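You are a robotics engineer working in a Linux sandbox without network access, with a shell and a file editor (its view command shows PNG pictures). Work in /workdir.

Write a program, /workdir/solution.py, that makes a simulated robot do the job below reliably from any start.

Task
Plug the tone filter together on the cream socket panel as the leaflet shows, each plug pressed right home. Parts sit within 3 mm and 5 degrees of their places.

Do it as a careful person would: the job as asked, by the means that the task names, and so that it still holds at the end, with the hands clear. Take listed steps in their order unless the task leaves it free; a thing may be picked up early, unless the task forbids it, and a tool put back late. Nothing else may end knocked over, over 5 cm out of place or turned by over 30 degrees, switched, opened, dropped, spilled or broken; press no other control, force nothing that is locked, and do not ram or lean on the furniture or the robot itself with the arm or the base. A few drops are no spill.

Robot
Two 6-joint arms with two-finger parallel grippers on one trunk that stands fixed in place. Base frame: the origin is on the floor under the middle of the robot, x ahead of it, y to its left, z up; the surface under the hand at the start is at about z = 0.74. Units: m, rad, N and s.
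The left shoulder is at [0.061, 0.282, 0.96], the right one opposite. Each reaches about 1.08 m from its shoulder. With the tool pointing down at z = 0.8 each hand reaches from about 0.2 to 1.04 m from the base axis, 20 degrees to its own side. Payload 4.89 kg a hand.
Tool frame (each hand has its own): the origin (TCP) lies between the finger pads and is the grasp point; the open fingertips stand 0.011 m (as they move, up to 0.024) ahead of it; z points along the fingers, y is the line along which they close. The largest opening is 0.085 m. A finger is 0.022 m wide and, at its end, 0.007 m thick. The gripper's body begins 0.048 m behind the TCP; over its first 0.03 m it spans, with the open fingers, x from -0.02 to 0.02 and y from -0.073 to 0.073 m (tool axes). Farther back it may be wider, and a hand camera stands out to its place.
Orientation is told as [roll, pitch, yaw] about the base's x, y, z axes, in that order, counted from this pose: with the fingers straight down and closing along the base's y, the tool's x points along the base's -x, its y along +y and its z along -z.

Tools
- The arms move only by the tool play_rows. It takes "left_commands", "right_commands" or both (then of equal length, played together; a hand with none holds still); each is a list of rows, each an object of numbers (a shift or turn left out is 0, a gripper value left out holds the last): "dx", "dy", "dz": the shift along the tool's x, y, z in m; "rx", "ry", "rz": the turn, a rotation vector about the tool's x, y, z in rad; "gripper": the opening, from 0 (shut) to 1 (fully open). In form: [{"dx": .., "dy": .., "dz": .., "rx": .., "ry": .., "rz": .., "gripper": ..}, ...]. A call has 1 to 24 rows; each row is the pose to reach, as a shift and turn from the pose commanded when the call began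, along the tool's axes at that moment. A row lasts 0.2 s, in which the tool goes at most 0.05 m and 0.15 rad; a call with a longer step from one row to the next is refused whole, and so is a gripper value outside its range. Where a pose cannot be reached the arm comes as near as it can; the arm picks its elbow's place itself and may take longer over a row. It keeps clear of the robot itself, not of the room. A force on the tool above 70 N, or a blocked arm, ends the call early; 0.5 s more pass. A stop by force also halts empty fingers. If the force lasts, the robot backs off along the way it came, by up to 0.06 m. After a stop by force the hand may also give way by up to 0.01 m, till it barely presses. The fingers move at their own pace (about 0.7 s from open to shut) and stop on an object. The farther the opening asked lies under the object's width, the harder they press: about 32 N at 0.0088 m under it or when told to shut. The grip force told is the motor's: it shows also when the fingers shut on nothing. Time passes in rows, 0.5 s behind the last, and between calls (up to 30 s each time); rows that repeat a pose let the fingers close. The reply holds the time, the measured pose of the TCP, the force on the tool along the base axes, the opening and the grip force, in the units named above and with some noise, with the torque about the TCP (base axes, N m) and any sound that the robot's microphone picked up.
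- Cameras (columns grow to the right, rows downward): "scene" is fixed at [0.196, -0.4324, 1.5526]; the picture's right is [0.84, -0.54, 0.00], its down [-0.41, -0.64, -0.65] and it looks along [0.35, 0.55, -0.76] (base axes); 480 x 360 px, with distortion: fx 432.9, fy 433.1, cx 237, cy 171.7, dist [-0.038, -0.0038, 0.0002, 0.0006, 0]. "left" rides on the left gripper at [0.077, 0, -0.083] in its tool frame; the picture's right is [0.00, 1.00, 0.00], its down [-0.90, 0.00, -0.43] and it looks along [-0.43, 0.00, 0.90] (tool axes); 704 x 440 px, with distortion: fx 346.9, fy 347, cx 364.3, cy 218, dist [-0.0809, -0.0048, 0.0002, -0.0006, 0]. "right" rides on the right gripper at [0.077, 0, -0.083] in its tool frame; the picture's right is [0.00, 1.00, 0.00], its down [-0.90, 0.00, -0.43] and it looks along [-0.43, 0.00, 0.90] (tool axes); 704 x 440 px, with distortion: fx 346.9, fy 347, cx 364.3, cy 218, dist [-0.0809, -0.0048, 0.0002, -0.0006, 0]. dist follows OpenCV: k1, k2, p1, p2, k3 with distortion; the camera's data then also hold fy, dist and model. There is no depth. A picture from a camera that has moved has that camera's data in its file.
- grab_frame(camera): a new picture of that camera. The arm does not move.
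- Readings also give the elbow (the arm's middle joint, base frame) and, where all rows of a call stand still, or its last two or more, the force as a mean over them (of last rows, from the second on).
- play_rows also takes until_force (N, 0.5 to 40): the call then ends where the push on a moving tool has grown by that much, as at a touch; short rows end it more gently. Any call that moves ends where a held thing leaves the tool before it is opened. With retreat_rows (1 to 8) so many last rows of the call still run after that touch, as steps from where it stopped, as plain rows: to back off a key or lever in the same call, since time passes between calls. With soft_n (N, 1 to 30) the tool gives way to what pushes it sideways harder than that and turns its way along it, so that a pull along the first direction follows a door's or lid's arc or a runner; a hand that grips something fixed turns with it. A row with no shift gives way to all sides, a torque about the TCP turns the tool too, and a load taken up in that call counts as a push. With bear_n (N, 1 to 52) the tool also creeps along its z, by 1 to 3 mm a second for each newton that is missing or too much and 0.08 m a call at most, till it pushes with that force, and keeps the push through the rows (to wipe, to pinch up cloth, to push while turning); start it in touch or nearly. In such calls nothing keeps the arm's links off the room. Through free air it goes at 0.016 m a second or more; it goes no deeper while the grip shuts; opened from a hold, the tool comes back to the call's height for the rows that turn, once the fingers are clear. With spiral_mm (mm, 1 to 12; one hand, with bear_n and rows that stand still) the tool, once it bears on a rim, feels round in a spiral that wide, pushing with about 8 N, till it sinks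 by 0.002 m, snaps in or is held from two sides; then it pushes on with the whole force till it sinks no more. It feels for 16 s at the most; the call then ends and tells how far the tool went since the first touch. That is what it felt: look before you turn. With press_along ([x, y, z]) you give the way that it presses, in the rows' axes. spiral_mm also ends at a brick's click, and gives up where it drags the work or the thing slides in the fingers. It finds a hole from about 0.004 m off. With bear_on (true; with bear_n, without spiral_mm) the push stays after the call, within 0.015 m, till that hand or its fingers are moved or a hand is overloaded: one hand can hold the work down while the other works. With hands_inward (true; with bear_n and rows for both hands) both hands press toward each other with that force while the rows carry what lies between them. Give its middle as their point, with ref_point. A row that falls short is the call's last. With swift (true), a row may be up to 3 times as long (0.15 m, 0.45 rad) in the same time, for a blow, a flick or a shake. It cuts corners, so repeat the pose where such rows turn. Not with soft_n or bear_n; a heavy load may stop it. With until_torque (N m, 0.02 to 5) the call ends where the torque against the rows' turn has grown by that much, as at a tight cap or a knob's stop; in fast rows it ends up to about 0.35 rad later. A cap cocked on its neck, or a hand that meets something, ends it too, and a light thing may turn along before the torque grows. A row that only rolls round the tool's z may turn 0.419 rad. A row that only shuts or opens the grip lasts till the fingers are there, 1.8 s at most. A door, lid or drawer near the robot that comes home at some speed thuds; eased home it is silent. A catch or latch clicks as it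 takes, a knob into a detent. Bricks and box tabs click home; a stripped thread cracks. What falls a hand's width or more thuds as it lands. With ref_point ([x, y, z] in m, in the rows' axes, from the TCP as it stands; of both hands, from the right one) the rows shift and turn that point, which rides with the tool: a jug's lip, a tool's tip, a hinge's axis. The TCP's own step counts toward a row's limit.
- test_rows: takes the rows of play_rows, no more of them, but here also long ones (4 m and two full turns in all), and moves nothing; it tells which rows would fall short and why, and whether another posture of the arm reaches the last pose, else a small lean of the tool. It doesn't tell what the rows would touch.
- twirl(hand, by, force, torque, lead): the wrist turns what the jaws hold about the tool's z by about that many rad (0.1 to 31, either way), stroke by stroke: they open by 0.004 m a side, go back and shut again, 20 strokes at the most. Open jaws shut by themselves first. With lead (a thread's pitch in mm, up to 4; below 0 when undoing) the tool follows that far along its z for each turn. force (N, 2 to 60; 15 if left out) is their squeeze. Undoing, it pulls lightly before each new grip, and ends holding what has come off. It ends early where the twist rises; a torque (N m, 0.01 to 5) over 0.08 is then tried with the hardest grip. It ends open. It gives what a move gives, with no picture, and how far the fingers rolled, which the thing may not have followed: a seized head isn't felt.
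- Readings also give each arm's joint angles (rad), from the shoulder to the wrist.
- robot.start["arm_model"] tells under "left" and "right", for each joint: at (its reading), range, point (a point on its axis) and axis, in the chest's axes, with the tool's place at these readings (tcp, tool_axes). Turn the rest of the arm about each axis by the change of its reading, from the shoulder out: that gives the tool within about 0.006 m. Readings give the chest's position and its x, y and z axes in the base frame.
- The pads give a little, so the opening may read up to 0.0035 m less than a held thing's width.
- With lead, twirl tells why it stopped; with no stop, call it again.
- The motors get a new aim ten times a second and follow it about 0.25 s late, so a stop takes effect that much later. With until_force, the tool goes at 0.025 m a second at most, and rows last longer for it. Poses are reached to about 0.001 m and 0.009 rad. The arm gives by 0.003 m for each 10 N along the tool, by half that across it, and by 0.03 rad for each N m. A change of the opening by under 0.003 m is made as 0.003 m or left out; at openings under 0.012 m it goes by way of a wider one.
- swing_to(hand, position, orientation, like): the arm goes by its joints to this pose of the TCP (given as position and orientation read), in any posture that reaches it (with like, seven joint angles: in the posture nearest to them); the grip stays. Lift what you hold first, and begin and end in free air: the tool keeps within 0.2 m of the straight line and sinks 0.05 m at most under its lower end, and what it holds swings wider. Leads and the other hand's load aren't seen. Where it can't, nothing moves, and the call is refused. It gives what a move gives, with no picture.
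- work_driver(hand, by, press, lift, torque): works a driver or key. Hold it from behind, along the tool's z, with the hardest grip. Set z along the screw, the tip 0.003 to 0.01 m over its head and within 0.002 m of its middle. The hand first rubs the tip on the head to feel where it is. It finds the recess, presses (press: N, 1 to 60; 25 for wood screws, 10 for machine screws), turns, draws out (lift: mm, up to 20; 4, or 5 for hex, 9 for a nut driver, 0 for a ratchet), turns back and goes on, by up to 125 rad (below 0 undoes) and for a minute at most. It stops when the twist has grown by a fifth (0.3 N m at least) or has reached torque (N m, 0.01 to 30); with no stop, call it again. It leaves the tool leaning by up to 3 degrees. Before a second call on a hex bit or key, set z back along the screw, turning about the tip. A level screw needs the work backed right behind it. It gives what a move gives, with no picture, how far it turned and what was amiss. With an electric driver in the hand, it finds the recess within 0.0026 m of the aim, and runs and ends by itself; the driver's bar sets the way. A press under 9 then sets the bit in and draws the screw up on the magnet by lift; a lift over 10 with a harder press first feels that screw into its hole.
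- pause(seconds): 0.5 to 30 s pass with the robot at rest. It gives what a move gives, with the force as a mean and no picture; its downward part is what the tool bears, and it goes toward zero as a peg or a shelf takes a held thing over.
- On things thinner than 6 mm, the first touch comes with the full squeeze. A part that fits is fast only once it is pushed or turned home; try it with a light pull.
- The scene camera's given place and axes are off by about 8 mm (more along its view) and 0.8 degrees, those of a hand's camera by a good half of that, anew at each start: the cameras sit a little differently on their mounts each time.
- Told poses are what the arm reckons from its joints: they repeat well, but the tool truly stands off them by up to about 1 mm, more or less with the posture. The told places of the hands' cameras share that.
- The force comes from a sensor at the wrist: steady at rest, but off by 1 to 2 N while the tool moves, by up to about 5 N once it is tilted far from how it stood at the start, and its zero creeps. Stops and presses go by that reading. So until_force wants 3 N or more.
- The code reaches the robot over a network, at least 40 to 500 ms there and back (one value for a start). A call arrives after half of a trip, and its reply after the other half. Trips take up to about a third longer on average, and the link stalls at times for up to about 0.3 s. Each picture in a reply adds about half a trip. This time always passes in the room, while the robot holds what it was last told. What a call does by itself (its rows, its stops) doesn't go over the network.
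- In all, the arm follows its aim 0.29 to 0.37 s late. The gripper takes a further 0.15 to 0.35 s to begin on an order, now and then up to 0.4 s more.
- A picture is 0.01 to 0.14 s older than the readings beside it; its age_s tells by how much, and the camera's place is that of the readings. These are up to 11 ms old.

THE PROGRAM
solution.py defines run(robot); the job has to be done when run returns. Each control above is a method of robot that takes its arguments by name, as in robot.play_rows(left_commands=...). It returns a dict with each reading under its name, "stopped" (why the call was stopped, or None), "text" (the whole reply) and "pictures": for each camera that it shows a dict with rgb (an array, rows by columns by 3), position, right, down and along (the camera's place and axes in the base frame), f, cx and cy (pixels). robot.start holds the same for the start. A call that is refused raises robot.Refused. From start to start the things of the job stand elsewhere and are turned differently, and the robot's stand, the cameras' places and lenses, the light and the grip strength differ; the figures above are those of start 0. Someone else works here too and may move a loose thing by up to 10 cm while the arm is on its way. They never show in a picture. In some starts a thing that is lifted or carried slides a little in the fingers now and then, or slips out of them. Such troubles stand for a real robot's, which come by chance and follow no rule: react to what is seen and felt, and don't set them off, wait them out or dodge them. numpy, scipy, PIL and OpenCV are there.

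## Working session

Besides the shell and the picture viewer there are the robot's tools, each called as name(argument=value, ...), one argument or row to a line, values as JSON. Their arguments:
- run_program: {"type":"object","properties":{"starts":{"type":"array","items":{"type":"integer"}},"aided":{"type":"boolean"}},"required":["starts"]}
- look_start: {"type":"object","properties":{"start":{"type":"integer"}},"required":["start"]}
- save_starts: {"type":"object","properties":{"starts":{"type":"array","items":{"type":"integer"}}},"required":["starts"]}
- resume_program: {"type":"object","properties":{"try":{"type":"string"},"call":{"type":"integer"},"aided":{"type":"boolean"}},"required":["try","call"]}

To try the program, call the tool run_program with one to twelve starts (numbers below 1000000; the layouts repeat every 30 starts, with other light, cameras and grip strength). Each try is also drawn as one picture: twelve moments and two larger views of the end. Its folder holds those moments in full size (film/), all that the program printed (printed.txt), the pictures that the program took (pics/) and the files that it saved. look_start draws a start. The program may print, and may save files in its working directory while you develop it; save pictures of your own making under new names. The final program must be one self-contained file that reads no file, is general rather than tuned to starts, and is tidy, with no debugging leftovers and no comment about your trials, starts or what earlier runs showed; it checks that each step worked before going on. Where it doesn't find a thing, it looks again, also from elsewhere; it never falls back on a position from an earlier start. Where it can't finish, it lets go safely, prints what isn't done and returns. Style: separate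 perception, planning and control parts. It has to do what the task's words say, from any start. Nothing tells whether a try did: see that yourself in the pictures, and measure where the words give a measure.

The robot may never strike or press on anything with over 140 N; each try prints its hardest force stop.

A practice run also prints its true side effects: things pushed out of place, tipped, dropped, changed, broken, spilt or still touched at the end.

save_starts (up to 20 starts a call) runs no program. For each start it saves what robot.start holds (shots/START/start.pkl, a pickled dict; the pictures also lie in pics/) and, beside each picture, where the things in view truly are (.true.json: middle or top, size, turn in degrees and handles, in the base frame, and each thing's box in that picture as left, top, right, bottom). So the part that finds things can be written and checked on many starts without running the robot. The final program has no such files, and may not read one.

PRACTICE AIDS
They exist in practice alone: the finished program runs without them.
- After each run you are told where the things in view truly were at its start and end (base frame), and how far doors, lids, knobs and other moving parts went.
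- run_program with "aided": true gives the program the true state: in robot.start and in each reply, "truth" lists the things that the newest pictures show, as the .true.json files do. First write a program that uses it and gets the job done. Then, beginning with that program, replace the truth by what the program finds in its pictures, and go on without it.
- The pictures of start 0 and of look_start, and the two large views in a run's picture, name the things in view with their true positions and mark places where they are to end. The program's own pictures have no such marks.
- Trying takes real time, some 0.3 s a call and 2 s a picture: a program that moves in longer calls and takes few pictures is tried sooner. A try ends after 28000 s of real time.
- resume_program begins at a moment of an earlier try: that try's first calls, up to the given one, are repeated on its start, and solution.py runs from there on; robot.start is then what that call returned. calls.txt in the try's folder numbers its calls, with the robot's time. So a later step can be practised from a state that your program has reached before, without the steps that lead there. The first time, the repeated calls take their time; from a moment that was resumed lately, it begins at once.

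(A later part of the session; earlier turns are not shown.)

run_program(
  starts=[2,12,14,15,22,24],
  aided=true,
)

```text
start 2: the program ran to its end; ended at 155 s after 143 calls; force stops 0; side effects: none; picture: runs/008_start2/film.png
truly, at the start (base frame, m): red capacitor plug middle [0.52, 0.298, 0.748], turned 160.0 degrees; blue resistor plug middle [0.642, 0.281, 0.753], turned 91.0 degrees; black link plug middle [0.635, 0.167, 0.775], turned -90.0 degrees; yellow capacitor plug middle [0.573, 0.167, 0.775], turned -90.0 degrees; green resistor plug middle [0.761, 0.213, 0.752], turned 177.0 degrees; yellow capacitor plug middle [0.7, 0.281, 0.75], turned 166.0 degrees; blue resistor plug middle [0.635, -0.239, 0.775], turned -90.0 degrees; yellow capacitor plug middle [0.697, -0.177, 0.775], turned -90.0 degrees; yellow capacitor plug middle [0.659, -0.306, 0.748], turned -139.0 degrees; black link plug middle [0.635, -0.177, 0.775], turned -90.0 degrees; red capacitor plug middle [0.573, -0.177, 0.775], turned -90.0 degrees; green resistor plug middle [0.483, -0.249, 0.748], turned -116.0 degrees; yellow duster middle [0.595, -0.456, 0.758], its own corners [[0.642, -0.429, 0.741], [0.683, -0.507, 0.752], [0.507, -0.463, 0.741], [0.488, -0.382, 0.742]], 24% lying open; bulged capacitor middle [0.55, 0.41, 0.775], turned -90.0 degrees; steel thumb nut middle [0.545, 0.533, 0.858], turned -90.0 degrees; small plywood block middle [0.55, 0.41, 0.749], turned -90.0 degrees
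truly, at the end (base frame, m): red capacitor plug middle [0.52, 0.298, 0.748], turned 160.0 degrees; blue resistor plug middle [0.642, 0.282, 0.752], turned 90.0 degrees; black link plug middle [0.692, 0.024, 0.788], turned -90.0 degrees; yellow capacitor plug middle [0.644, 0.071, 0.788], turned 0.0 degrees; green resistor plug middle [0.764, 0.213, 0.748], turned 177.0 degrees; yellow capacitor plug middle [0.7, 0.281, 0.75], turned 166.0 degrees; blue resistor plug middle [0.692, -0.033, 0.788], turned -90.0 degrees; yellow capacitor plug middle [0.697, -0.177, 0.775], turned -90.0 degrees; yellow capacitor plug middle [0.659, -0.306, 0.748], turned -139.0 degrees; black link plug middle [0.644, -0.043, 0.788], turned -180.0 degrees; red capacitor plug middle [0.573, -0.177, 0.775], turned -90.0 degrees; green resistor plug middle [0.483, -0.249, 0.748], turned -116.0 degrees; steel thumb nut middle [0.545, 0.533, 0.858], turned -90.0 degrees; green capacitor cover middle [0.545, 0.615, 0.821], turned -90.0 degrees; bulged capacitor middle [0.55, 0.41, 0.775], turned -90.0 degrees; small plywood block middle [0.55, 0.41, 0.749], turned -90.0 degrees
INHAND black link plug [ 0.0007 -0.0011  0.0225] -90.0 0 0.016
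stopped in row 12 (left hand): the force on the tool changed by as much as was asked; the commanded pose now lies on the row's line, as far along as the tool got ['chest axes: [[1.0, 0.0, -0.0002], [0.0, 1.0, 0.0], [0.0002, 0.0, 1.0]]', 'heard: snap', "stopped in row 12 (left hand): the force on the tool changed by as much as was asked; the commanded pose now lies on the row's line, as far along as the tool got"]
[0.6927, 0.0231, 0.8077]
INHAND yellow capacitor plug [ 0.0002 -0.0002  0.0281] 0.0 1 0.016
stopped in row 9 (left hand): the force on the tool changed by as much as was asked; the commanded pose now lies on the row's line, as far along as the tool got ['chest axes: [[1.0, 0.0, 0.0], [0.0, 1.0, 0.0], [0.0, 0.0, 1.0]]', 'heard: snap', "stopped in row 9 (left hand): the force on the tool changed by as much as was asked; the commanded pose now lies on the row's line, as far along as the tool got"]
[0.6445, 0.0714, 0.8154]
INHAND blue resistor plug [ 0.0004 -0.0005  0.0219] -90.0 0 0.016
stopped in row 10 (right hand): the force on the tool changed by as much as was asked; the commanded pose now lies on the row's line, as far along as the tool got ['chest axes: [[1.0, 0.0, -0.0001], [0.0, 1.0, 0.0], [0.0001, 0.0, 1.0]]', 'heard: snap', "stopped in row 10 (right hand): the force on the tool changed by as much as was asked; the commanded pose now lies on the row's line, as far along as the tool got"]
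[0.6915, -0.0332, 0.8095]
INHAND black link plug [0.0005 0.0004 0.0214] -180.0 0 0.016
stopped in row 10 (right hand): the force on the tool changed by as much as was asked; the commanded pose now lies on the row's line, as far along as the tool got ['chest axes: [[1.0, 0.0, 0.0], [0.0, 1.0, 0.0], [0.0, 0.0, 1.0]]', 'heard: snap', "stopped in row 10 (right hand): the force on the tool changed by as much as was asked; the commanded pose now lies on the row's line, as far along as the tool got"]
[0.6447, -0.0427, 0.8093]

start 12: the program ran to its end; ended at 172 s after 143 calls; force stops 0; side effects: none; picture: runs/008_start12/film.png
truly, at the start (base frame, m): red capacitor plug middle [0.462, 0.187, 0.753], turned -1.0 degrees; blue resistor plug middle [0.585, 0.179, 0.775], turned -90.0 degrees; black link plug middle [0.585, 0.117, 0.775], turned -90.0 degrees; yellow capacitor plug middle [0.523, 0.117, 0.775], turned -90.0 degrees; green resistor plug middle [0.647, 0.117, 0.775], turned -90.0 degrees; yellow capacitor plug middle [0.638, 0.229, 0.75], turned -174.0 degrees; blue resistor plug middle [0.579, -0.342, 0.752], turned -73.0 degrees; yellow capacitor plug middle [0.647, -0.227, 0.775], turned -90.0 degrees; yellow capacitor plug middle [0.62, -0.34, 0.753], turned 55.0 degrees; black link plug middle [0.585, -0.227, 0.775], turned -90.0 degrees; red capacitor plug middle [0.425, -0.185, 0.748], turned -78.0 degrees; green resistor plug middle [0.424, -0.284, 0.748], turned 85.0 degrees; yellow duster middle [0.545, -0.506, 0.758], its own corners [[0.592, -0.479, 0.741], [0.633, -0.557, 0.752], [0.457, -0.513, 0.741], [0.438, -0.432, 0.742]], 24% lying open; cream socket panel middle [0.585, -0.055, 0.766], turned -90.0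 degrees; plug-in kit board middle [0.585, -0.055, 0.755], turned -90.0 degrees; tone filter leaflet middle [0.875, -0.064, 0.873], turned -93.0 degrees
truly, at the end (base frame, m): red capacitor plug middle [0.462, 0.187, 0.753], turned -1.0 degrees; blue resistor plug middle [0.642, -0.026, 0.788], turned -90.0 degrees; black link plug middle [0.595, 0.021, 0.788], turned 0.0 degrees; yellow capacitor plug middle [0.523, 0.117, 0.775], turned -90.0 degrees; green resistor plug middle [0.647, 0.117, 0.775], turned -90.0 degrees; yellow capacitor plug middle [0.639, 0.229, 0.75], turned -174.0 degrees; blue resistor plug middle [0.58, -0.342, 0.752], turned -74.0 degrees; yellow capacitor plug middle [0.595, -0.093, 0.788], turned -180.0 degrees; yellow capacitor plug middle [0.62, -0.34, 0.753], turned 54.0 degrees; black link plug middle [0.642, -0.083, 0.788], turned -90.0 degrees; red capacitor plug middle [0.425, -0.185, 0.748], turned -78.0 degrees; green resistor plug middle [0.424, -0.284, 0.748], turned 85.0 degrees; steel thumb nut middle [0.495, 0.483, 0.858], turned -90.0 degrees; green capacitor cover middle [0.495, 0.565, 0.821], turned -90.0 degrees; bulged capacitor middle [0.5, 0.36, 0.775], turned -90.0 degrees; power supply chassis middle [0.54, 0.565, 0.8], turned -90.0 degrees
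INHAND blue resistor plug [ 0.0005 -0.0009  0.0222] -90.0 0 0.016
stopped in row 12 (left hand): the force on the tool changed by as much as was asked; the commanded pose now lies on the row's line, as far along as the tool got ['chest axes: [[1.0, 0.0, 0.0], [0.0, 1.0, 0.0], [0.0, 0.0, 1.0]]', 'heard: snap', "stopped in row 12 (left hand): the force on the tool changed by as much as was asked; the commanded pose now lies on the row's line, as far along as the tool got"]
[0.6426, -0.0273, 0.8095]
INHAND black link plug [ 0.0007 -0.0015  0.0219] 0.0 0 0.016
stopped in row 12 (left hand): the force on the tool changed by as much as was asked; the commanded pose now lies on the row's line, as far along as the tool got ['chest axes: [[1.0, -0.0001, 0.0], [0.0001, 1.0, 0.0], [0.0, 0.0, 1.0]]', 'heard: snap', "stopped in row 12 (left hand): the force on the tool changed by as much as was asked; the commanded pose now lies on the row's line, as far along as the tool got"]
[0.595, 0.0221, 0.8095]
INHAND black link plug [-0.0001 -0.0001  0.0225] -90.0 0 0.016
stopped in row 12 (right hand): the force on the tool changed by as much as was asked; the commanded pose now lies on the row's line, as far along as the tool got ['chest axes: [[1.0, 0.0, 0.0], [0.0, 1.0, 0.0], [0.0, 0.0, 1.0]]', 'heard: snap', "stopped in row 12 (right hand): the force on the tool changed by as much as was asked; the commanded pose now lies on the row's line, as far along as the tool got"]
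[0.6417, -0.0832, 0.8105]
INHAND yellow capacitor plug [-0.0008  0.0001  0.0216] 180.0 0 0.016
stopped in row 11 (right hand): the force on the tool changed by as much as was asked; the commanded pose now lies on the row's line, as far along as the tool got ['chest axes: [[1.0, 0.0, 0.0], [0.0, 1.0, 0.0], [0.0, 0.0, 1.0]]', 'heard: snap', "stopped in row 11 (right hand): the force on the tool changed by as much as was asked; the commanded pose now lies on the row's line, as far along as the tool got"]
[0.5941, -0.0924, 0.8094]

start 14: the program ran to its end; ended at 151 s after 137 calls; force stops 0; side effects: none; picture: runs/008_start14/film.png
truly, at the start (base frame, m): red capacitor plug middle [0.485, 0.176, 0.748], turned 137.0 degrees; blue resistor plug middle [0.611, 0.239, 0.748], turned 132.0 degrees; black link plug middle [0.635, 0.117, 0.775], turned -90.0 degrees; yellow capacitor plug middle [0.573, 0.117, 0.775], turned -90.0 degrees; green resistor plug middle [0.697, 0.117, 0.775], turned -90.0 degrees; yellow capacitor plug middle [0.697, 0.179, 0.775], turned -90.0 degrees; blue resistor plug middle [0.6, -0.434, 0.748], turned 119.0 degrees; yellow capacitor plug middle [0.697, -0.227, 0.775], turned -90.0 degrees; yellow capacitor plug middle [0.697, -0.289, 0.775], turned -90.0 degrees; black link plug middle [0.635, -0.227, 0.775], turned -90.0 degrees; red capacitor plug middle [0.491, -0.166, 0.748], turned -37.0 degrees; green resistor plug middle [0.492, -0.335, 0.748], turned -154.0 degrees; cream socket panel middle [0.635, -0.055, 0.766], turned -90.0 degrees; plug-in kit board middle [0.635, -0.055, 0.755], turned -90.0 degrees; bulged capacitor middle [0.55, 0.36, 0.775], turned -90.0 degrees; small plywood block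 middle [0.55, 0.36, 0.749], turned -90.0 degrees
truly, at the end (base frame, m): red capacitor plug middle [0.485, 0.176, 0.748], turned 137.0 degrees; blue resistor plug middle [0.611, 0.239, 0.748], turned 132.0 degrees; black link plug middle [0.692, -0.027, 0.788], turned -90.0 degrees; yellow capacitor plug middle [0.573, 0.117, 0.775], turned -90.0 degrees; green resistor plug middle [0.644, 0.023, 0.801], turned 0.0 degrees; yellow capacitor plug middle [0.697, 0.179, 0.775], turned -90.0 degrees; blue resistor plug middle [0.6, -0.434, 0.748], turned 119.0 degrees; yellow capacitor plug middle [0.644, -0.095, 0.801], turned 180.0 degrees; yellow capacitor plug middle [0.697, -0.289, 0.775], turned -90.0 degrees; black link plug middle [0.692, -0.083, 0.788], turned -90.0 degrees; red capacitor plug middle [0.491, -0.166, 0.748], turned -37.0 degrees; green resistor plug middle [0.492, -0.335, 0.748], turned -154.0 degrees; green capacitor cover middle [0.545, 0.565, 0.821], turned -90.0 degrees; bulged capacitor middle [0.55, 0.36, 0.775], turned -90.0 degrees; yellow duster middle [0.595, -0.506, 0.758], its own corners [[0.644, -0.48, 0.741], [0.683, -0.557, 0.752], [0.507, -0.513, 0.741], [0.488, -0.433, 0.742]], 24% lying open; power supply chassis middle [0.59, 0.565, 0.8], turned -90.0 degrees
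INHAND black link plug [0.0006 0.     0.0227] -90.0 0 0.016
stopped in row 10 (left hand): the force on the tool changed by as much as was asked; the commanded pose now lies on the row's line, as far along as the tool got ['chest axes: [[1.0, 0.0, 0.0], [0.0, 1.0, 0.0], [0.0, 0.0, 1.0]]', 'heard: snap', "stopped in row 10 (left hand): the force on the tool changed by as much as was asked; the commanded pose now lies on the row's line, as far along as the tool got"]
[0.6919, -0.0269, 0.8103]
INHAND green resistor plug [-0.0014  0.0006  0.0216] 0.0 0 0.016
stopped in row 8 (left hand): the force on the tool changed by as much as was asked; the commanded pose now lies on the row's line, as far along as the tool got ['chest position: [0.0, -0.0002, 0.9601]', 'chest axes: [[1.0, 0.0, 0.0], [0.0, 1.0, 0.0], [0.0, 0.0, 1.0]]', "stopped in row 8 (left hand): the force on the tool changed by as much as was asked; the commanded pose now lies on the row's line, as far along as the tool got"]
[0.645, 0.0213, 0.824]
INHAND black link plug [ 0.0015 -0.0001  0.0225] -90.0 1 0.016
stopped in row 12 (right hand): the force on the tool changed by as much as was asked; the commanded pose now lies on the row's line, as far along as the tool got ['chest axes: [[1.0, 0.0, 0.0], [0.0, 1.0, 0.0], [0.0, 0.0, 1.0]]', 'heard: snap', "stopped in row 12 (right hand): the force on the tool changed by as much as was asked; the commanded pose now lies on the row's line, as far along as the tool got"]
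[0.6917, -0.0822, 0.8098]
INHAND yellow capacitor plug [-0.0011 -0.0006  0.0216] 180.0 1 0.016
stopped in row 9 (right hand): the force on the tool changed by as much as was asked; the commanded pose now lies on the row's line, as far along as the tool got ['chest position: [0.0001, -0.0002, 0.9601]', 'chest axes: [[1.0, 0.0, -0.0001], [0.0, 1.0, 0.0], [0.0001, 0.0, 1.0]]', "stopped in row 9 (right hand): the force on the tool changed by as much as was asked; the commanded pose now lies on the row's line, as far along as the tool got"]
[0.6437, -0.0934, 0.8238]

start 15: the program ran to its end; ended at 168 s after 137 calls; force stops 0; side effects: none; picture: runs/008_start15/film.png
truly, at the start (base frame, m): red capacitor plug middle [0.523, 0.279, 0.775], turned -90.0 degrees; blue resistor plug middle [0.573, 0.344, 0.748], turned 96.0 degrees; black link plug middle [0.585, 0.217, 0.775], turned -90.0 degrees; yellow capacitor plug middle [0.523, 0.217, 0.775], turned -90.0 degrees; green resistor plug middle [0.736, 0.217, 0.748], turned -74.0 degrees; yellow capacitor plug middle [0.647, 0.279, 0.775], turned -90.0 degrees; blue resistor plug middle [0.562, -0.256, 0.748], turned -142.0 degrees; yellow capacitor plug middle [0.647, -0.127, 0.775], turned -90.0 degrees; yellow capacitor plug middle [0.647, -0.189, 0.775], turned -90.0 degrees; black link plug middle [0.585, -0.127, 0.775], turned -90.0 degrees; red capacitor plug middle [0.451, -0.086, 0.748], turned -46.0 degrees; green resistor plug middle [0.49, -0.253, 0.761], turned 9.0 degrees; bulged capacitor middle [0.5, 0.46, 0.775], turned -90.0 degrees; yellow duster middle [0.545, -0.406, 0.758], its own corners [[0.592, -0.38, 0.741], [0.633, -0.457, 0.752], [0.457, -0.413, 0.741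], [0.438, -0.333, 0.742]], 24% lying open; steel thumb nut middle [0.495, 0.583, 0.858], turned -90.0 degrees; small plywood block middle [0.5, 0.46, 0.749], turned -90.0 degrees
truly, at the end (base frame, m): red capacitor plug middle [0.642, 0.073, 0.788], turned -90.0 degrees; blue resistor plug middle [0.573, 0.344, 0.748], turned 96.0 degrees; black link plug middle [0.595, 0.119, 0.801], turned 0.0 degrees; yellow capacitor plug middle [0.523, 0.217, 0.775], turned -90.0 degrees; green resistor plug middle [0.736, 0.217, 0.748], turned -74.0 degrees; yellow capacitor plug middle [0.647, 0.279, 0.775], turned -90.0 degrees; blue resistor plug middle [0.562, -0.256, 0.748], turned -142.0 degrees; yellow capacitor plug middle [0.595, 0.007, 0.788], turned -180.0 degrees; yellow capacitor plug middle [0.647, -0.189, 0.775], turned -90.0 degrees; black link plug middle [0.642, 0.017, 0.788], turned -90.0 degrees; red capacitor plug middle [0.451, -0.086, 0.748], turned -46.0 degrees; green resistor plug middle [0.49, -0.253, 0.761], turned 9.0 degrees; steel thumb nut middle [0.495, 0.583, 0.858], turned -90.0 degrees; bulged capacitor middle [0.5, 0.46, 0.775], turned -90.0 degrees; green capacitor cover middle [0.495, 0.665, 0.821], turned -90.0 degrees; small plywood block middle [0.5, 0.46, 0.749], turned -90.0 degrees
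INHAND red capacitor plug [0.0001 0.0004 0.0213] -90.0 0 0.0161
stopped in row 12 (left hand): the force on the tool changed by as much as was asked; the commanded pose now lies on the row's line, as far along as the tool got ['chest axes: [[1.0, -0.0001, 0.0002], [0.0001, 1.0, 0.0], [-0.0002, 0.0, 1.0]]', 'heard: snap', "stopped in row 12 (left hand): the force on the tool changed by as much as was asked; the commanded pose now lies on the row's line, as far along as the tool got"]
[0.6421, 0.073, 0.8091]
INHAND black link plug [-0.0002  0.      0.0215] 0.0 0 0.0161
stopped in row 8 (left hand): the force on the tool changed by as much as was asked; the commanded pose now lies on the row's line, as far along as the tool got ['chest position: [0.0, -0.0001, 0.9601]', 'chest axes: [[1.0, 0.0, 0.0], [0.0, 1.0, 0.0], [0.0, 0.0, 1.0]]', "stopped in row 8 (left hand): the force on the tool changed by as much as was asked; the commanded pose now lies on the row's line, as far along as the tool got"]
[0.5951, 0.1208, 0.8243]
INHAND black link plug [-0.1023  0.0478  0.0407] 0.0 5 0.0161
INHAND black link plug [-0.0002  0.0008  0.0219] -90.0 0 0.0161
stopped in row 12 (right hand): the force on the tool changed by as much as was asked; the commanded pose now lies on the row's line, as far along as the tool got ['chest axes: [[1.0, 0.0, 0.0], [0.0, 1.0, 0.0], [0.0, 0.0, 1.0]]', 'heard: snap', "stopped in row 12 (right hand): the force on the tool changed by as much as was asked; the commanded pose now lies on the row's line, as far along as the tool got"]
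[0.6427, 0.0164, 0.8095]
INHAND yellow capacitor plug [0.0007 0.001  0.0215] -180.0 0 0.0161
stopped in row 12 (right hand): the force on the tool changed by as much as was asked; the commanded pose now lies on the row's line, as far along as the tool got ['chest axes: [[1.0, 0.0, 0.0], [0.0, 1.0, 0.0], [0.0, 0.0, 1.0]]', 'heard: snap', "stopped in row 12 (right hand): the force on the tool changed by as much as was asked; the commanded pose now lies on the row's line, as far along as the tool got"]
[0.5956, 0.0064, 0.809]

start 22: the program ran to its end; ended at 164 s after 143 calls; force stops 0; side effects: none; picture: runs/008_start22/film.png
truly, at the start (base frame, m): red capacitor plug middle [0.593, 0.183, 0.75], turned 124.0 degrees; blue resistor plug middle [0.659, 0.196, 0.748], turned -1.0 degrees; black link plug middle [0.685, 0.067, 0.775], turned -90.0 degrees; yellow capacitor plug middle [0.623, 0.067, 0.775], turned -90.0 degrees; green resistor plug middle [0.808, 0.101, 0.753], turned -180.0 degrees; yellow capacitor plug middle [0.747, 0.129, 0.775], turned -90.0 degrees; blue resistor plug middle [0.685, -0.339, 0.775], turned -90.0 degrees; yellow capacitor plug middle [0.747, -0.277, 0.775], turned -90.0 degrees; yellow capacitor plug middle [0.725, -0.393, 0.752], turned 69.0 degrees; black link plug middle [0.685, -0.277, 0.775], turned -90.0 degrees; red capacitor plug middle [0.55, -0.246, 0.748], turned 100.0 degrees; green resistor plug middle [0.588, -0.392, 0.752], turned -91.0 degrees; bulged capacitor middle [0.6, 0.31, 0.775], turned -90.0 degrees; steel thumb nut middle [0.595, 0.433, 0.858], turned -90.0 degrees; small plywood block middle [0.6, 0.31, 0.749], turned -90.0 degrees; cream socket panel middle [0.685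, -0.105, 0.766], turned -90.0 degrees
truly, at the end (base frame, m): red capacitor plug middle [0.595, 0.184, 0.75], turned 125.0 degrees; blue resistor plug middle [0.659, 0.196, 0.748], turned -1.0 degrees; black link plug middle [0.689, 0.066, 0.775], turned -91.0 degrees; yellow capacitor plug middle [0.627, 0.067, 0.775], turned -91.0 degrees; green resistor plug middle [0.813, 0.1, 0.753], turned 180.0 degrees; yellow capacitor plug middle [0.752, 0.128, 0.775], turned -91.0 degrees; blue resistor plug middle [0.742, -0.135, 0.801], turned -91.0 degrees; yellow capacitor plug middle [0.747, -0.278, 0.775], turned -91.0 degrees; yellow capacitor plug middle [0.725, -0.397, 0.748], turned 69.0 degrees; black link plug middle [0.696, -0.142, 0.801], turned 179.0 degrees; red capacitor plug middle [0.55, -0.246, 0.748], turned 100.0 degrees; green resistor plug middle [0.588, -0.392, 0.752], turned -90.0 degrees; steel thumb nut middle [0.595, 0.433, 0.858], turned -90.0 degrees; green capacitor cover middle [0.595, 0.515, 0.821], turned -90.0 degrees; steel thumb nut middle [0.595, 0.597, 0.858], turned -90.0 degrees; power supply chassis middle [0.64, 0.515, 0.8], turned -90.0 degrees
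[0.766, -0.0773, 0.8126]
[0.719, -0.0295, 0.8089]
INHAND blue resistor plug [ 0.0001 -0.0004  0.0252] -90.0 0 0.016
stopped in row 8 (right hand): the force on the tool changed by as much as was asked; the commanded pose now lies on the row's line, as far along as the tool got ['chest position: [0.0003, 0.0001, 0.9599]', 'chest axes: [[1.0, 0.0, -0.0002], [0.0, 1.0, 0.0], [0.0002, 0.0, 1.0]]', "stopped in row 8 (right hand): the force on the tool changed by as much as was asked; the commanded pose now lies on the row's line, as far along as the tool got"]
[0.7428, -0.1339, 0.8285]
INHAND black link plug [ 0.0001 -0.0003  0.0229] 180.0 0 0.016
stopped in row 8 (right hand): the force on the tool changed by as much as was asked; the commanded pose now lies on the row's line, as far along as the tool got ['chest position: [0.0002, 0.0001, 0.9599]', 'chest axes: [[1.0, 0.0, -0.0001], [0.0, 1.0, 0.0], [0.0001, 0.0, 1.0]]', "stopped in row 8 (right hand): the force on the tool changed by as much as was asked; the commanded pose now lies on the row's line, as far along as the tool got"]
[0.6941, -0.1427, 0.8267]

start 24: the program ran to its end; ended at 183 s after 143 calls; force stops 0; side effects: none; picture: runs/008_start24/film.png
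truly, at the start (base frame, m): red capacitor plug middle [0.582, 0.292, 0.748], turned -90.0 degrees; blue resistor plug middle [0.652, 0.293, 0.748], turned -47.0 degrees; black link plug middle [0.635, 0.167, 0.775], turned -90.0 degrees; yellow capacitor plug middle [0.573, 0.167, 0.775], turned -90.0 degrees; green resistor plug middle [0.764, 0.104, 0.748], turned 164.0 degrees; yellow capacitor plug middle [0.697, 0.229, 0.775], turned -90.0 degrees; blue resistor plug middle [0.649, -0.31, 0.748], turned -12.0 degrees; yellow capacitor plug middle [0.697, -0.177, 0.775], turned -90.0 degrees; yellow capacitor plug middle [0.697, -0.239, 0.775], turned -90.0 degrees; black link plug middle [0.635, -0.177, 0.775], turned -90.0 degrees; red capacitor plug middle [0.512, -0.157, 0.753], turned -4.0 degrees; green resistor plug middle [0.487, -0.291, 0.748], turned 111.0 degrees; bulged capacitor middle [0.55, 0.41, 0.775], turned -90.0 degrees; steel thumb nut middle [0.545, 0.533, 0.858], turned -90.0 degrees; yellow duster middle [0.595, -0.456, 0.758], its own corners [[0.642, -0.43, 0.741], [0.683, -0.507, 0.752], [0.507, -0.463, 0.741], [0.488, -0.383, 0.742]], 24% lying open; cream socket panel middle [0.635, -0.005, 0.766], turned -90.0 degrees
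truly, at the end (base frame, m): red capacitor plug middle [0.582, 0.292, 0.748], turned -90.0 degrees; blue resistor plug middle [0.652, 0.293, 0.748], turned -47.0 degrees; black link plug middle [0.692, 0.023, 0.788], turned -90.0 degrees; yellow capacitor plug middle [0.645, 0.071, 0.788], turned 0.0 degrees; green resistor plug middle [0.764, 0.104, 0.748], turned 164.0 degrees; yellow capacitor plug middle [0.697, 0.229, 0.775], turned -90.0 degrees; blue resistor plug middle [0.649, -0.31, 0.748], turned -12.0 degrees; yellow capacitor plug middle [0.645, -0.043, 0.788], turned 180.0 degrees; yellow capacitor plug middle [0.697, -0.239, 0.775], turned -90.0 degrees; black link plug middle [0.692, -0.033, 0.788], turned -90.0 degrees; red capacitor plug middle [0.511, -0.157, 0.753], turned -3.0 degrees; green resistor plug middle [0.487, -0.291, 0.748], turned 111.0 degrees; bulged capacitor middle [0.55, 0.41, 0.775], turned -90.0 degrees; small plywood block middle [0.55, 0.41, 0.749], turned -90.0 degrees; yellow duster middle [0.595, -0.456, 0.758], its own corners [[0.642, -0.43, 0.741], [0.683, -0.507, 0.752], [0.507, -0.463, 0.741], [0.488, -0.383, 0.742]], 24% lying open; power supply chassis middle [0.59, 0.615, 0.8], turned -90.0 degrees
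INHAND black link plug [0.     0.0002 0.0218] -90.0 0 0.0159
stopped in row 12 (left hand): the force on the tool changed by as much as was asked; the commanded pose now lies on the row's line, as far along as the tool got ['chest axes: [[1.0, 0.0, 0.0], [0.0, 1.0, 0.0], [0.0, 0.0, 1.0]]', 'heard: snap', "stopped in row 12 (left hand): the force on the tool changed by as much as was asked; the commanded pose now lies on the row's line, as far along as the tool got"]
[0.6921, 0.0229, 0.8093]
INHAND yellow capacitor plug [-0.0008  0.0004  0.0225] 0.0 0 0.0159
stopped in row 10 (left hand): the force on the tool changed by as much as was asked; the commanded pose now lies on the row's line, as far along as the tool got ['chest axes: [[1.0, 0.0, 0.0], [0.0, 1.0, 0.0], [0.0, 0.0, 1.0]]', 'heard: snap', "stopped in row 10 (left hand): the force on the tool changed by as much as was asked; the commanded pose now lies on the row's line, as far along as the tool got"]
[0.6445, 0.0708, 0.8101]
INHAND black link plug [-0.0007  0.0007  0.0218] -90.0 0 0.0159
stopped in row 12 (right hand): the force on the tool changed by as much as was asked; the commanded pose now lies on the row's line, as far along as the tool got ['chest axes: [[1.0, 0.0, 0.0], [0.0, 1.0, 0.0], [0.0, 0.0, 1.0]]', 'heard: snap', "stopped in row 12 (right hand): the force on the tool changed by as much as was asked; the commanded pose now lies on the row's line, as far along as the tool got"]
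[0.6923, -0.0335, 0.8093]
INHAND yellow capacitor plug [-0.     -0.0005  0.0222] -180.0 1 0.0159
stopped in row 12 (right hand): the force on the tool changed by as much as was asked; the commanded pose now lies on the row's line, as far along as the tool got ['chest axes: [[1.0, 0.0, -0.0001], [0.0, 1.0, 0.0], [0.0001, 0.0, 1.0]]', 'heard: snap', "stopped in row 12 (right hand): the force on the tool changed by as much as was asked; the commanded pose now lies on the row's line, as far along as the tool got"]
[0.6444, -0.043, 0.8081]
```

```bash
cd /workdir; ls; ls runs src dev; cat src/a_geometry.py
```

```text
dev
pics
runs
shots
solution.py
src
start0
tmp
tools_montage.py
dev:
base.py
cam0.py
collect.py
e1.py
e2.py
e3.py
e4.py
mont.py

runs:
002_start1
004_start0
005_start0
006_start0
007_start3
008_start12
008_start14
008_start15
008_start2
008_start22
008_start24

src:
a_geometry.py
dev_log.py
"""Plug the tone filter together on the socket panel, as its leaflet shows.

The program finds the panel, calibrates both hand cameras on its sockets, reads the plan off the leaflet and
fills the rows in the leaflet's order. A standing plug is carried straight to its sockets; a lying one is
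turned pins down by passing it from one hand to the other.

Poses are 4 x 4 matrices, lengths are in metres.
"""
import itertools
from dataclasses import dataclass, field

import cv2
import numpy as np
from scipy import ndimage
from scipy.optimize import least_squares, linear_sum_assignment
from scipy.spatial.transform import Rotation

# ======================================================================================================
# Geometry
# ======================================================================================================

X, Y, Z = np.eye(3)
SIDES = ("left", "right")
OTHER = {"left": "right", "right": "left"}
OUTWARD = {"left": 1.0, "right": -1.0}
TOOL_DOWN = np.diag([-1.0, 1.0, -1.0])


def pose(axes=None, place=None):
    result = np.eye(4)
    if axes is not None:
        result[:3, :3] = axes
    if place is not None:
        result[:3, 3] = place
    return result


def inverse(frame):
    return pose(frame[:3, :3].T, -frame[:3, :3].T @ frame[:3, 3])


def apply(frame, points):
    return np.asarray(points) @ frame[:3, :3].T + frame[:3, 3]


def shifted(frame, offset):
    return pose(frame[:3, :3], frame[:3, 3] + offset)


def turn(vector):
    return Rotation.from_rotvec(vector).as_matrix()


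def turn_vector(axes):
    return Rotation.from_matrix(axes).as_rotvec()


def nudge(values):
    """The pose of three shifts followed by a rotation vector."""
    return pose(turn(values[3:6]), values[:3])


def unit(vector):
    return np.asarray(vector, float) / np.linalg.norm(vector)


def axes_from(x, z):
    z = unit(z)
    x = unit(x - np.dot(x, z) * z)
    return np.column_stack([x, np.cross(z, x), z])


def tool_axes(spin=0.0, lean=(0.0, 0.0)):
    """A tool that points down, is spun about the vertical and then leant about the base's x and y."""
    return turn([lean[0], lean[1], 0.0]) @ turn(spin * Z) @ TOOL_DOWN


def spin_and_lean(axes):
    normal = np.cross(-Z, axes[:, 2])
    size = np.linalg.norm(normal)
    lean = normal * np.arctan2(size, -axes[2, 2]) / max(size, 1e-9)
    flat = turn(-lean) @ axes @ TOOL_DOWN
    return np.arctan2(flat[1, 0], flat[0, 0]), lean[:2]


def wrap(angle):
    return (angle + np.pi) % (2 * np.pi) - np.pi


def lattice(*axes):
    return np.stack(np.meshgrid(*axes, indexing="ij"), -1).reshape(-1, len(axes))


@dataclass
class Box:
    frame: np.ndarray
    half: np.ndarray

    @staticmethod
    def spanning(low, high, frame=None):
        low, high = np.array(low, float), np.array(high, float)
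        middle = pose(place=(low + high) / 2)
        return Box(middle if frame is None else frame @ middle, np.abs(high - low) / 2)

    def moved(self, frame):
        return Box(frame @ self.frame, self.half)

    def corners(self):
        return apply(self.frame, lattice(*[(-1, 1)] * 3) * self.half)

    def surface(self, pitch):
        points = lattice(*[np.linspace(-h, h, max(2, int(np.ceil(2 * h / pitch)) + 1)) for h in self.half])
        return apply(self.frame, points[(np.abs(points) > self.half - 1e-9).any(1)])

    def distance(self, points):
        """How far the points lie outside the box (below zero inside)."""
        excess = np.abs((points - self.frame[:3, 3]) @ self.frame[:3, :3]) - self.half
        return np.linalg.norm(np.maximum(excess, 0), axis=-1) + np.minimum(excess.max(-1), 0)

    def hides(self, eye, points):
        """Whether the box lies on the lines of sight from the eye to the points."""
        start = (eye - self.frame[:3, 3]) @ self.frame[:3, :3]
        way = (points - eye) @ self.frame[:3, :3]
        way = np.where(np.abs(way) < 1e-12, 1e-12, way)
        low, high = (-self.half - start) / way, (self.half - start) / way
        enter, leave = np.minimum(low, high).max(-1), np.maximum(low, high).min(-1)
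        return (enter < leave) & (enter < 1) & (leave > 0)
```

```bash
cd /workdir; cat dev/collect.py; cat src/dev_log.py; cat dev/mont.py; cat runs/008_start22/printed.txt | cut -c1-250
```

```text
class Arms:
    def __init__(s,robot):
        s.robot=robot; s.reply=robot.start; s.aim={k:s.pose(k) for k in SIDES}; s.spin={k:0. for k in SIDES}
    def pose(s,side):
        return pose(Rotation.from_euler('xyz',s.reply[side+'_orientation']).as_matrix()@TOOL_DOWN,s.reply[side+'_position'])
    def go(s,side,T,grip=None,step=0.047,**kw):
        A=s.aim[side]; s0,l0=spin_and_lean(A[:3,:3]); s1,l1=spin_and_lean(T[:3,:3])
        n=max(1,int(np.ceil(max(np.linalg.norm(T[:3,3]-A[:3,3])/step,np.hypot(s1-s0,np.linalg.norm(l1-l0))/0.135))))
        P=[pose(tool_axes(s0+(s1-s0)*k/n,l0+(l1-l0)*k/n),A[:3,3]+(T[:3,3]-A[:3,3])*k/n) for k in range(1,n+1)]
        while P:
            ch,P=P[:24],P[24:]; rows=[]
            for Q in ch:
                D=inverse(s.aim[side])@Q
                row=dict(zip(('dx','dy','dz','rx','ry','rz'),map(float,[*D[:3,3],*turn_vector(D[:3,:3])])))
                if grip is not None: row['gripper']=grip
                rows.append(row)
            s.reply=s.robot.play_rows(**{side+'_commands':rows},**kw); s.aim[side]=ch[-1]
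            if s.reply['stopped']: print(s.reply['stopped'],s.reply['text'].split('\n')[-3:]); s.aim[side]=s.pose(side); break
def run(robot):
    A=Arms(robot); LOG=[]
    def snap(side,tag):
        r=robot.grab_frame(camera=side); LOG.append((tag,side,r,A.reply)); _pk.dump(LOG,open('log.pkl','wb')); return r
    tr=robot.start['truth']
    o=[np.array([t['centre'][0],t['centre'][1]-0.172,0]) for t in tr if t['name']=='black link plug'][0]
    park={k:pose(tool_axes(),[0.42,0.48*OUTWARD[k],1.0]) for k in SIDES}
    A.go('right',park['right'])
    for side in SIDES:
        s=OUTWARD[side]
        if side=='left':
            A.go(side,pose(tool_axes(0,(0,0.15)),[0.6,0,1.03])); snap(side,'lookout')
            A.go(side,pose(tool_axes(0,(0,-0.3)),o+[0.03,0,1.0])); snap(side,'foot')
        else:
            A.go(side,pose(tool_axes(0,(0,-0.55)),o+[0.11,-0.13,0.93])); snap(side,'plan')
        A.go(side,pose(tool_axes(0,(0,0.43)),o+[0.07,0,0.93])); snap(side,'cal')
        A.go(side,pose(tool_axes(0,(0,-0.35)),o+[-0.03,0,0.90])); snap(side,'cal')
        A.go(side,pose(tool_axes(0),o+[0.02,0,0.88])); snap(side,'cal')
        A.go(side,pose(tool_axes(-s*np.pi/2),o+[0.0,-s*0.02,0.88])); snap(side,'cal')
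        A.go(side,pose(tool_axes(-s*np.pi/2,(-s*0.35,0)),o+[0.0,s*0.03,0.90])); snap(side,'cal')
        for x,y,z,p in [(0.07,0.19,1.0,0.15),(0.07,0.31,1.0,0.15),(-0.1,0.29,1.0,0.15),(-0.1,0.13,1.0,0.15)]:
            A.go(side,pose(tool_axes(0,(0,p)),o+[x,s*y,z])); r=snap(side,'survey')
        for t in tr:
            if 'plug' in t['name'] and t['tilt'] and (t['centre'][1]-o[1])*s>0:
                c=np.array(t['centre'])
                for d in [(0.03,0.07,0.13),(0.03,-0.07,0.13),(-0.03,0,0.115)]:
                    A.go(side,pose(tool_axes(0),c+d)); snap(side,'close %s %.3f %.3f'%(t['name'].split()[0],c[0],c[1]))
        rack=[t for t in tr if 'plug' in t['name'] and 'board' not in t['name'] and not t['tilt'] and (t['centre'][1]-o[1])*s>0]
        rack.sort(key=lambda t:t['name'].startswith('yellow'))
        for k,t in enumerate(rack[:2]):
            c=np.array(t['centre']); R=tool_axes(-s*np.pi/2)
            A.go(side,shifted(A.aim[side],[0,0,0.9-A.aim[side][2,3]]))
            A.go(side,pose(R,[c[0],c[1],0.88]),grip=0.36); snap(side,'pre '+t['name'].split()[0])
            A.go(side,pose(R,[c[0],c[1],0.797])); A.go(side,A.aim[side],grip=0)
            A.go(side,pose(R,[c[0],c[1],0.88])); snap(side,'held '+t['name'].split()[0])
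            if k==0: p=o+[0.057,s*0.0285,0]
            else: p=o+[0.0095,0.076 if s>0 else -0.038,0]; R=tool_axes(0)
            A.go(side,pose(R,p+[0,0,0.88])); A.go(side,pose(R,p+[0,0,0.842])); r=snap(side,'over '+t['name'].split()[0])
            for q in r['truth']:
                if q['name']==t['name'] and q['centre'][2]>0.8: print('INHAND',q['name'],np.round(apply(inverse(A.pose(side)),q['centre']),4),q['yaw'],q['tilt'],A.reply[side+'_gripper_width'])
            A.go(side,pose(R,p+[0,0,0.785]),step=0.005,until_force=30); print(A.reply[side+'_position']); snap(side,'in '+t['name'].split()[0])
            A.go(side,A.aim[side],grip=0.36); A.go(side,pose(R,p+[0,0,0.88])); snap(side,'done '+t['name'].split()[0])
        A.go(side,shifted(A.aim[side],[0,0,0.95-A.aim[side][2,3]]),grip=1.0)
        A.go(side,park[side],grip=1.0)


# ---- dev logger
import pickle as _pk, time as _tm, traceback as _tb
class _Logged:
    def __init__(s,robot):
        s._r=robot; s.start=robot.start; s.Refused=robot.Refused; s.f=open('calls.pkl','wb'); _pk.dump(('start',{},robot.start),s.f); s.n=0; s.truth=robot.start.get('truth')
    def __getattr__(s,name):
        def call(**kw):
            try: r=getattr(s._r,name)(**kw)
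            except s._r.Refused as e:
                _pk.dump((name,kw,{'refused':str(e)}),s.f); s.f.flush(); raise
            s.n+=1
            if r.get('truth'): s.truth=r['truth']
            _pk.dump((name,kw,r),s.f); s.f.flush()
            return r
        return call
_run=run
def run(robot):
    _run(_Logged(robot))
import sys,pickle,cv2,numpy as np
def mont(ims,cols,out,scale=1):
    ims=[cv2.resize(i,None,fx=scale,fy=scale,interpolation=cv2.INTER_CUBIC) if scale!=1 else i for i in ims]
    h=max(i.shape[0] for i in ims); w=max(i.shape[1] for i in ims)
    ims=[cv2.copyMakeBorder(i,0,h-i.shape[0],0,w-i.shape[1],0) for i in ims]
    while len(ims)%cols: ims.append(ims[0]*0)
    cv2.imwrite(out,np.vstack([np.hstack(ims[k:k+cols]) for k in range(0,len(ims),cols)]))
if __name__=='__main__':
    log=pickle.load(open(sys.argv[1]+'/log.pkl','rb'))
    idx=eval(sys.argv[2]); cols=int(sys.argv[3]); scale=float(sys.argv[4]); rot=len(sys.argv)>5
    ims=[]
    for i in idx:
        if i>=len(log): break
        e=log[i]; im=list(e[2]['pictures'].values())[0]['rgb'][:,:,::-1].copy()
        if rot: im=im[::-1,::-1].copy()
        cv2.putText(im,f'{i} {e[0]}',(4,14),0,0.5,(255,0,255),1); ims.append(im)
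    mont(ims,cols,'tmp/m.png',scale)
[0.766, -0.0773, 0.8126]
[0.719, -0.0295, 0.8089]
INHAND blue resistor plug [ 0.0001 -0.0004  0.0252] -90.0 0 0.016
stopped in row 8 (right hand): the force on the tool changed by as much as was asked; the commanded pose now lies on the row's line, as far along as the tool got ['chest position: [0.0003, 0.0001, 0.9599]', 'chest axes: [[1.0, 0.0, -0.0002], [0.0, 1.
[0.7428, -0.1339, 0.8285]
INHAND black link plug [ 0.0001 -0.0003  0.0229] 180.0 0 0.016
stopped in row 8 (right hand): the force on the tool changed by as much as was asked; the commanded pose now lies on the row's line, as far along as the tool got ['chest position: [0.0002, 0.0001, 0.9599]', 'chest axes: [[1.0, 0.0, -0.0001], [0.0, 1.
[0.6941, -0.1427, 0.8267]
```

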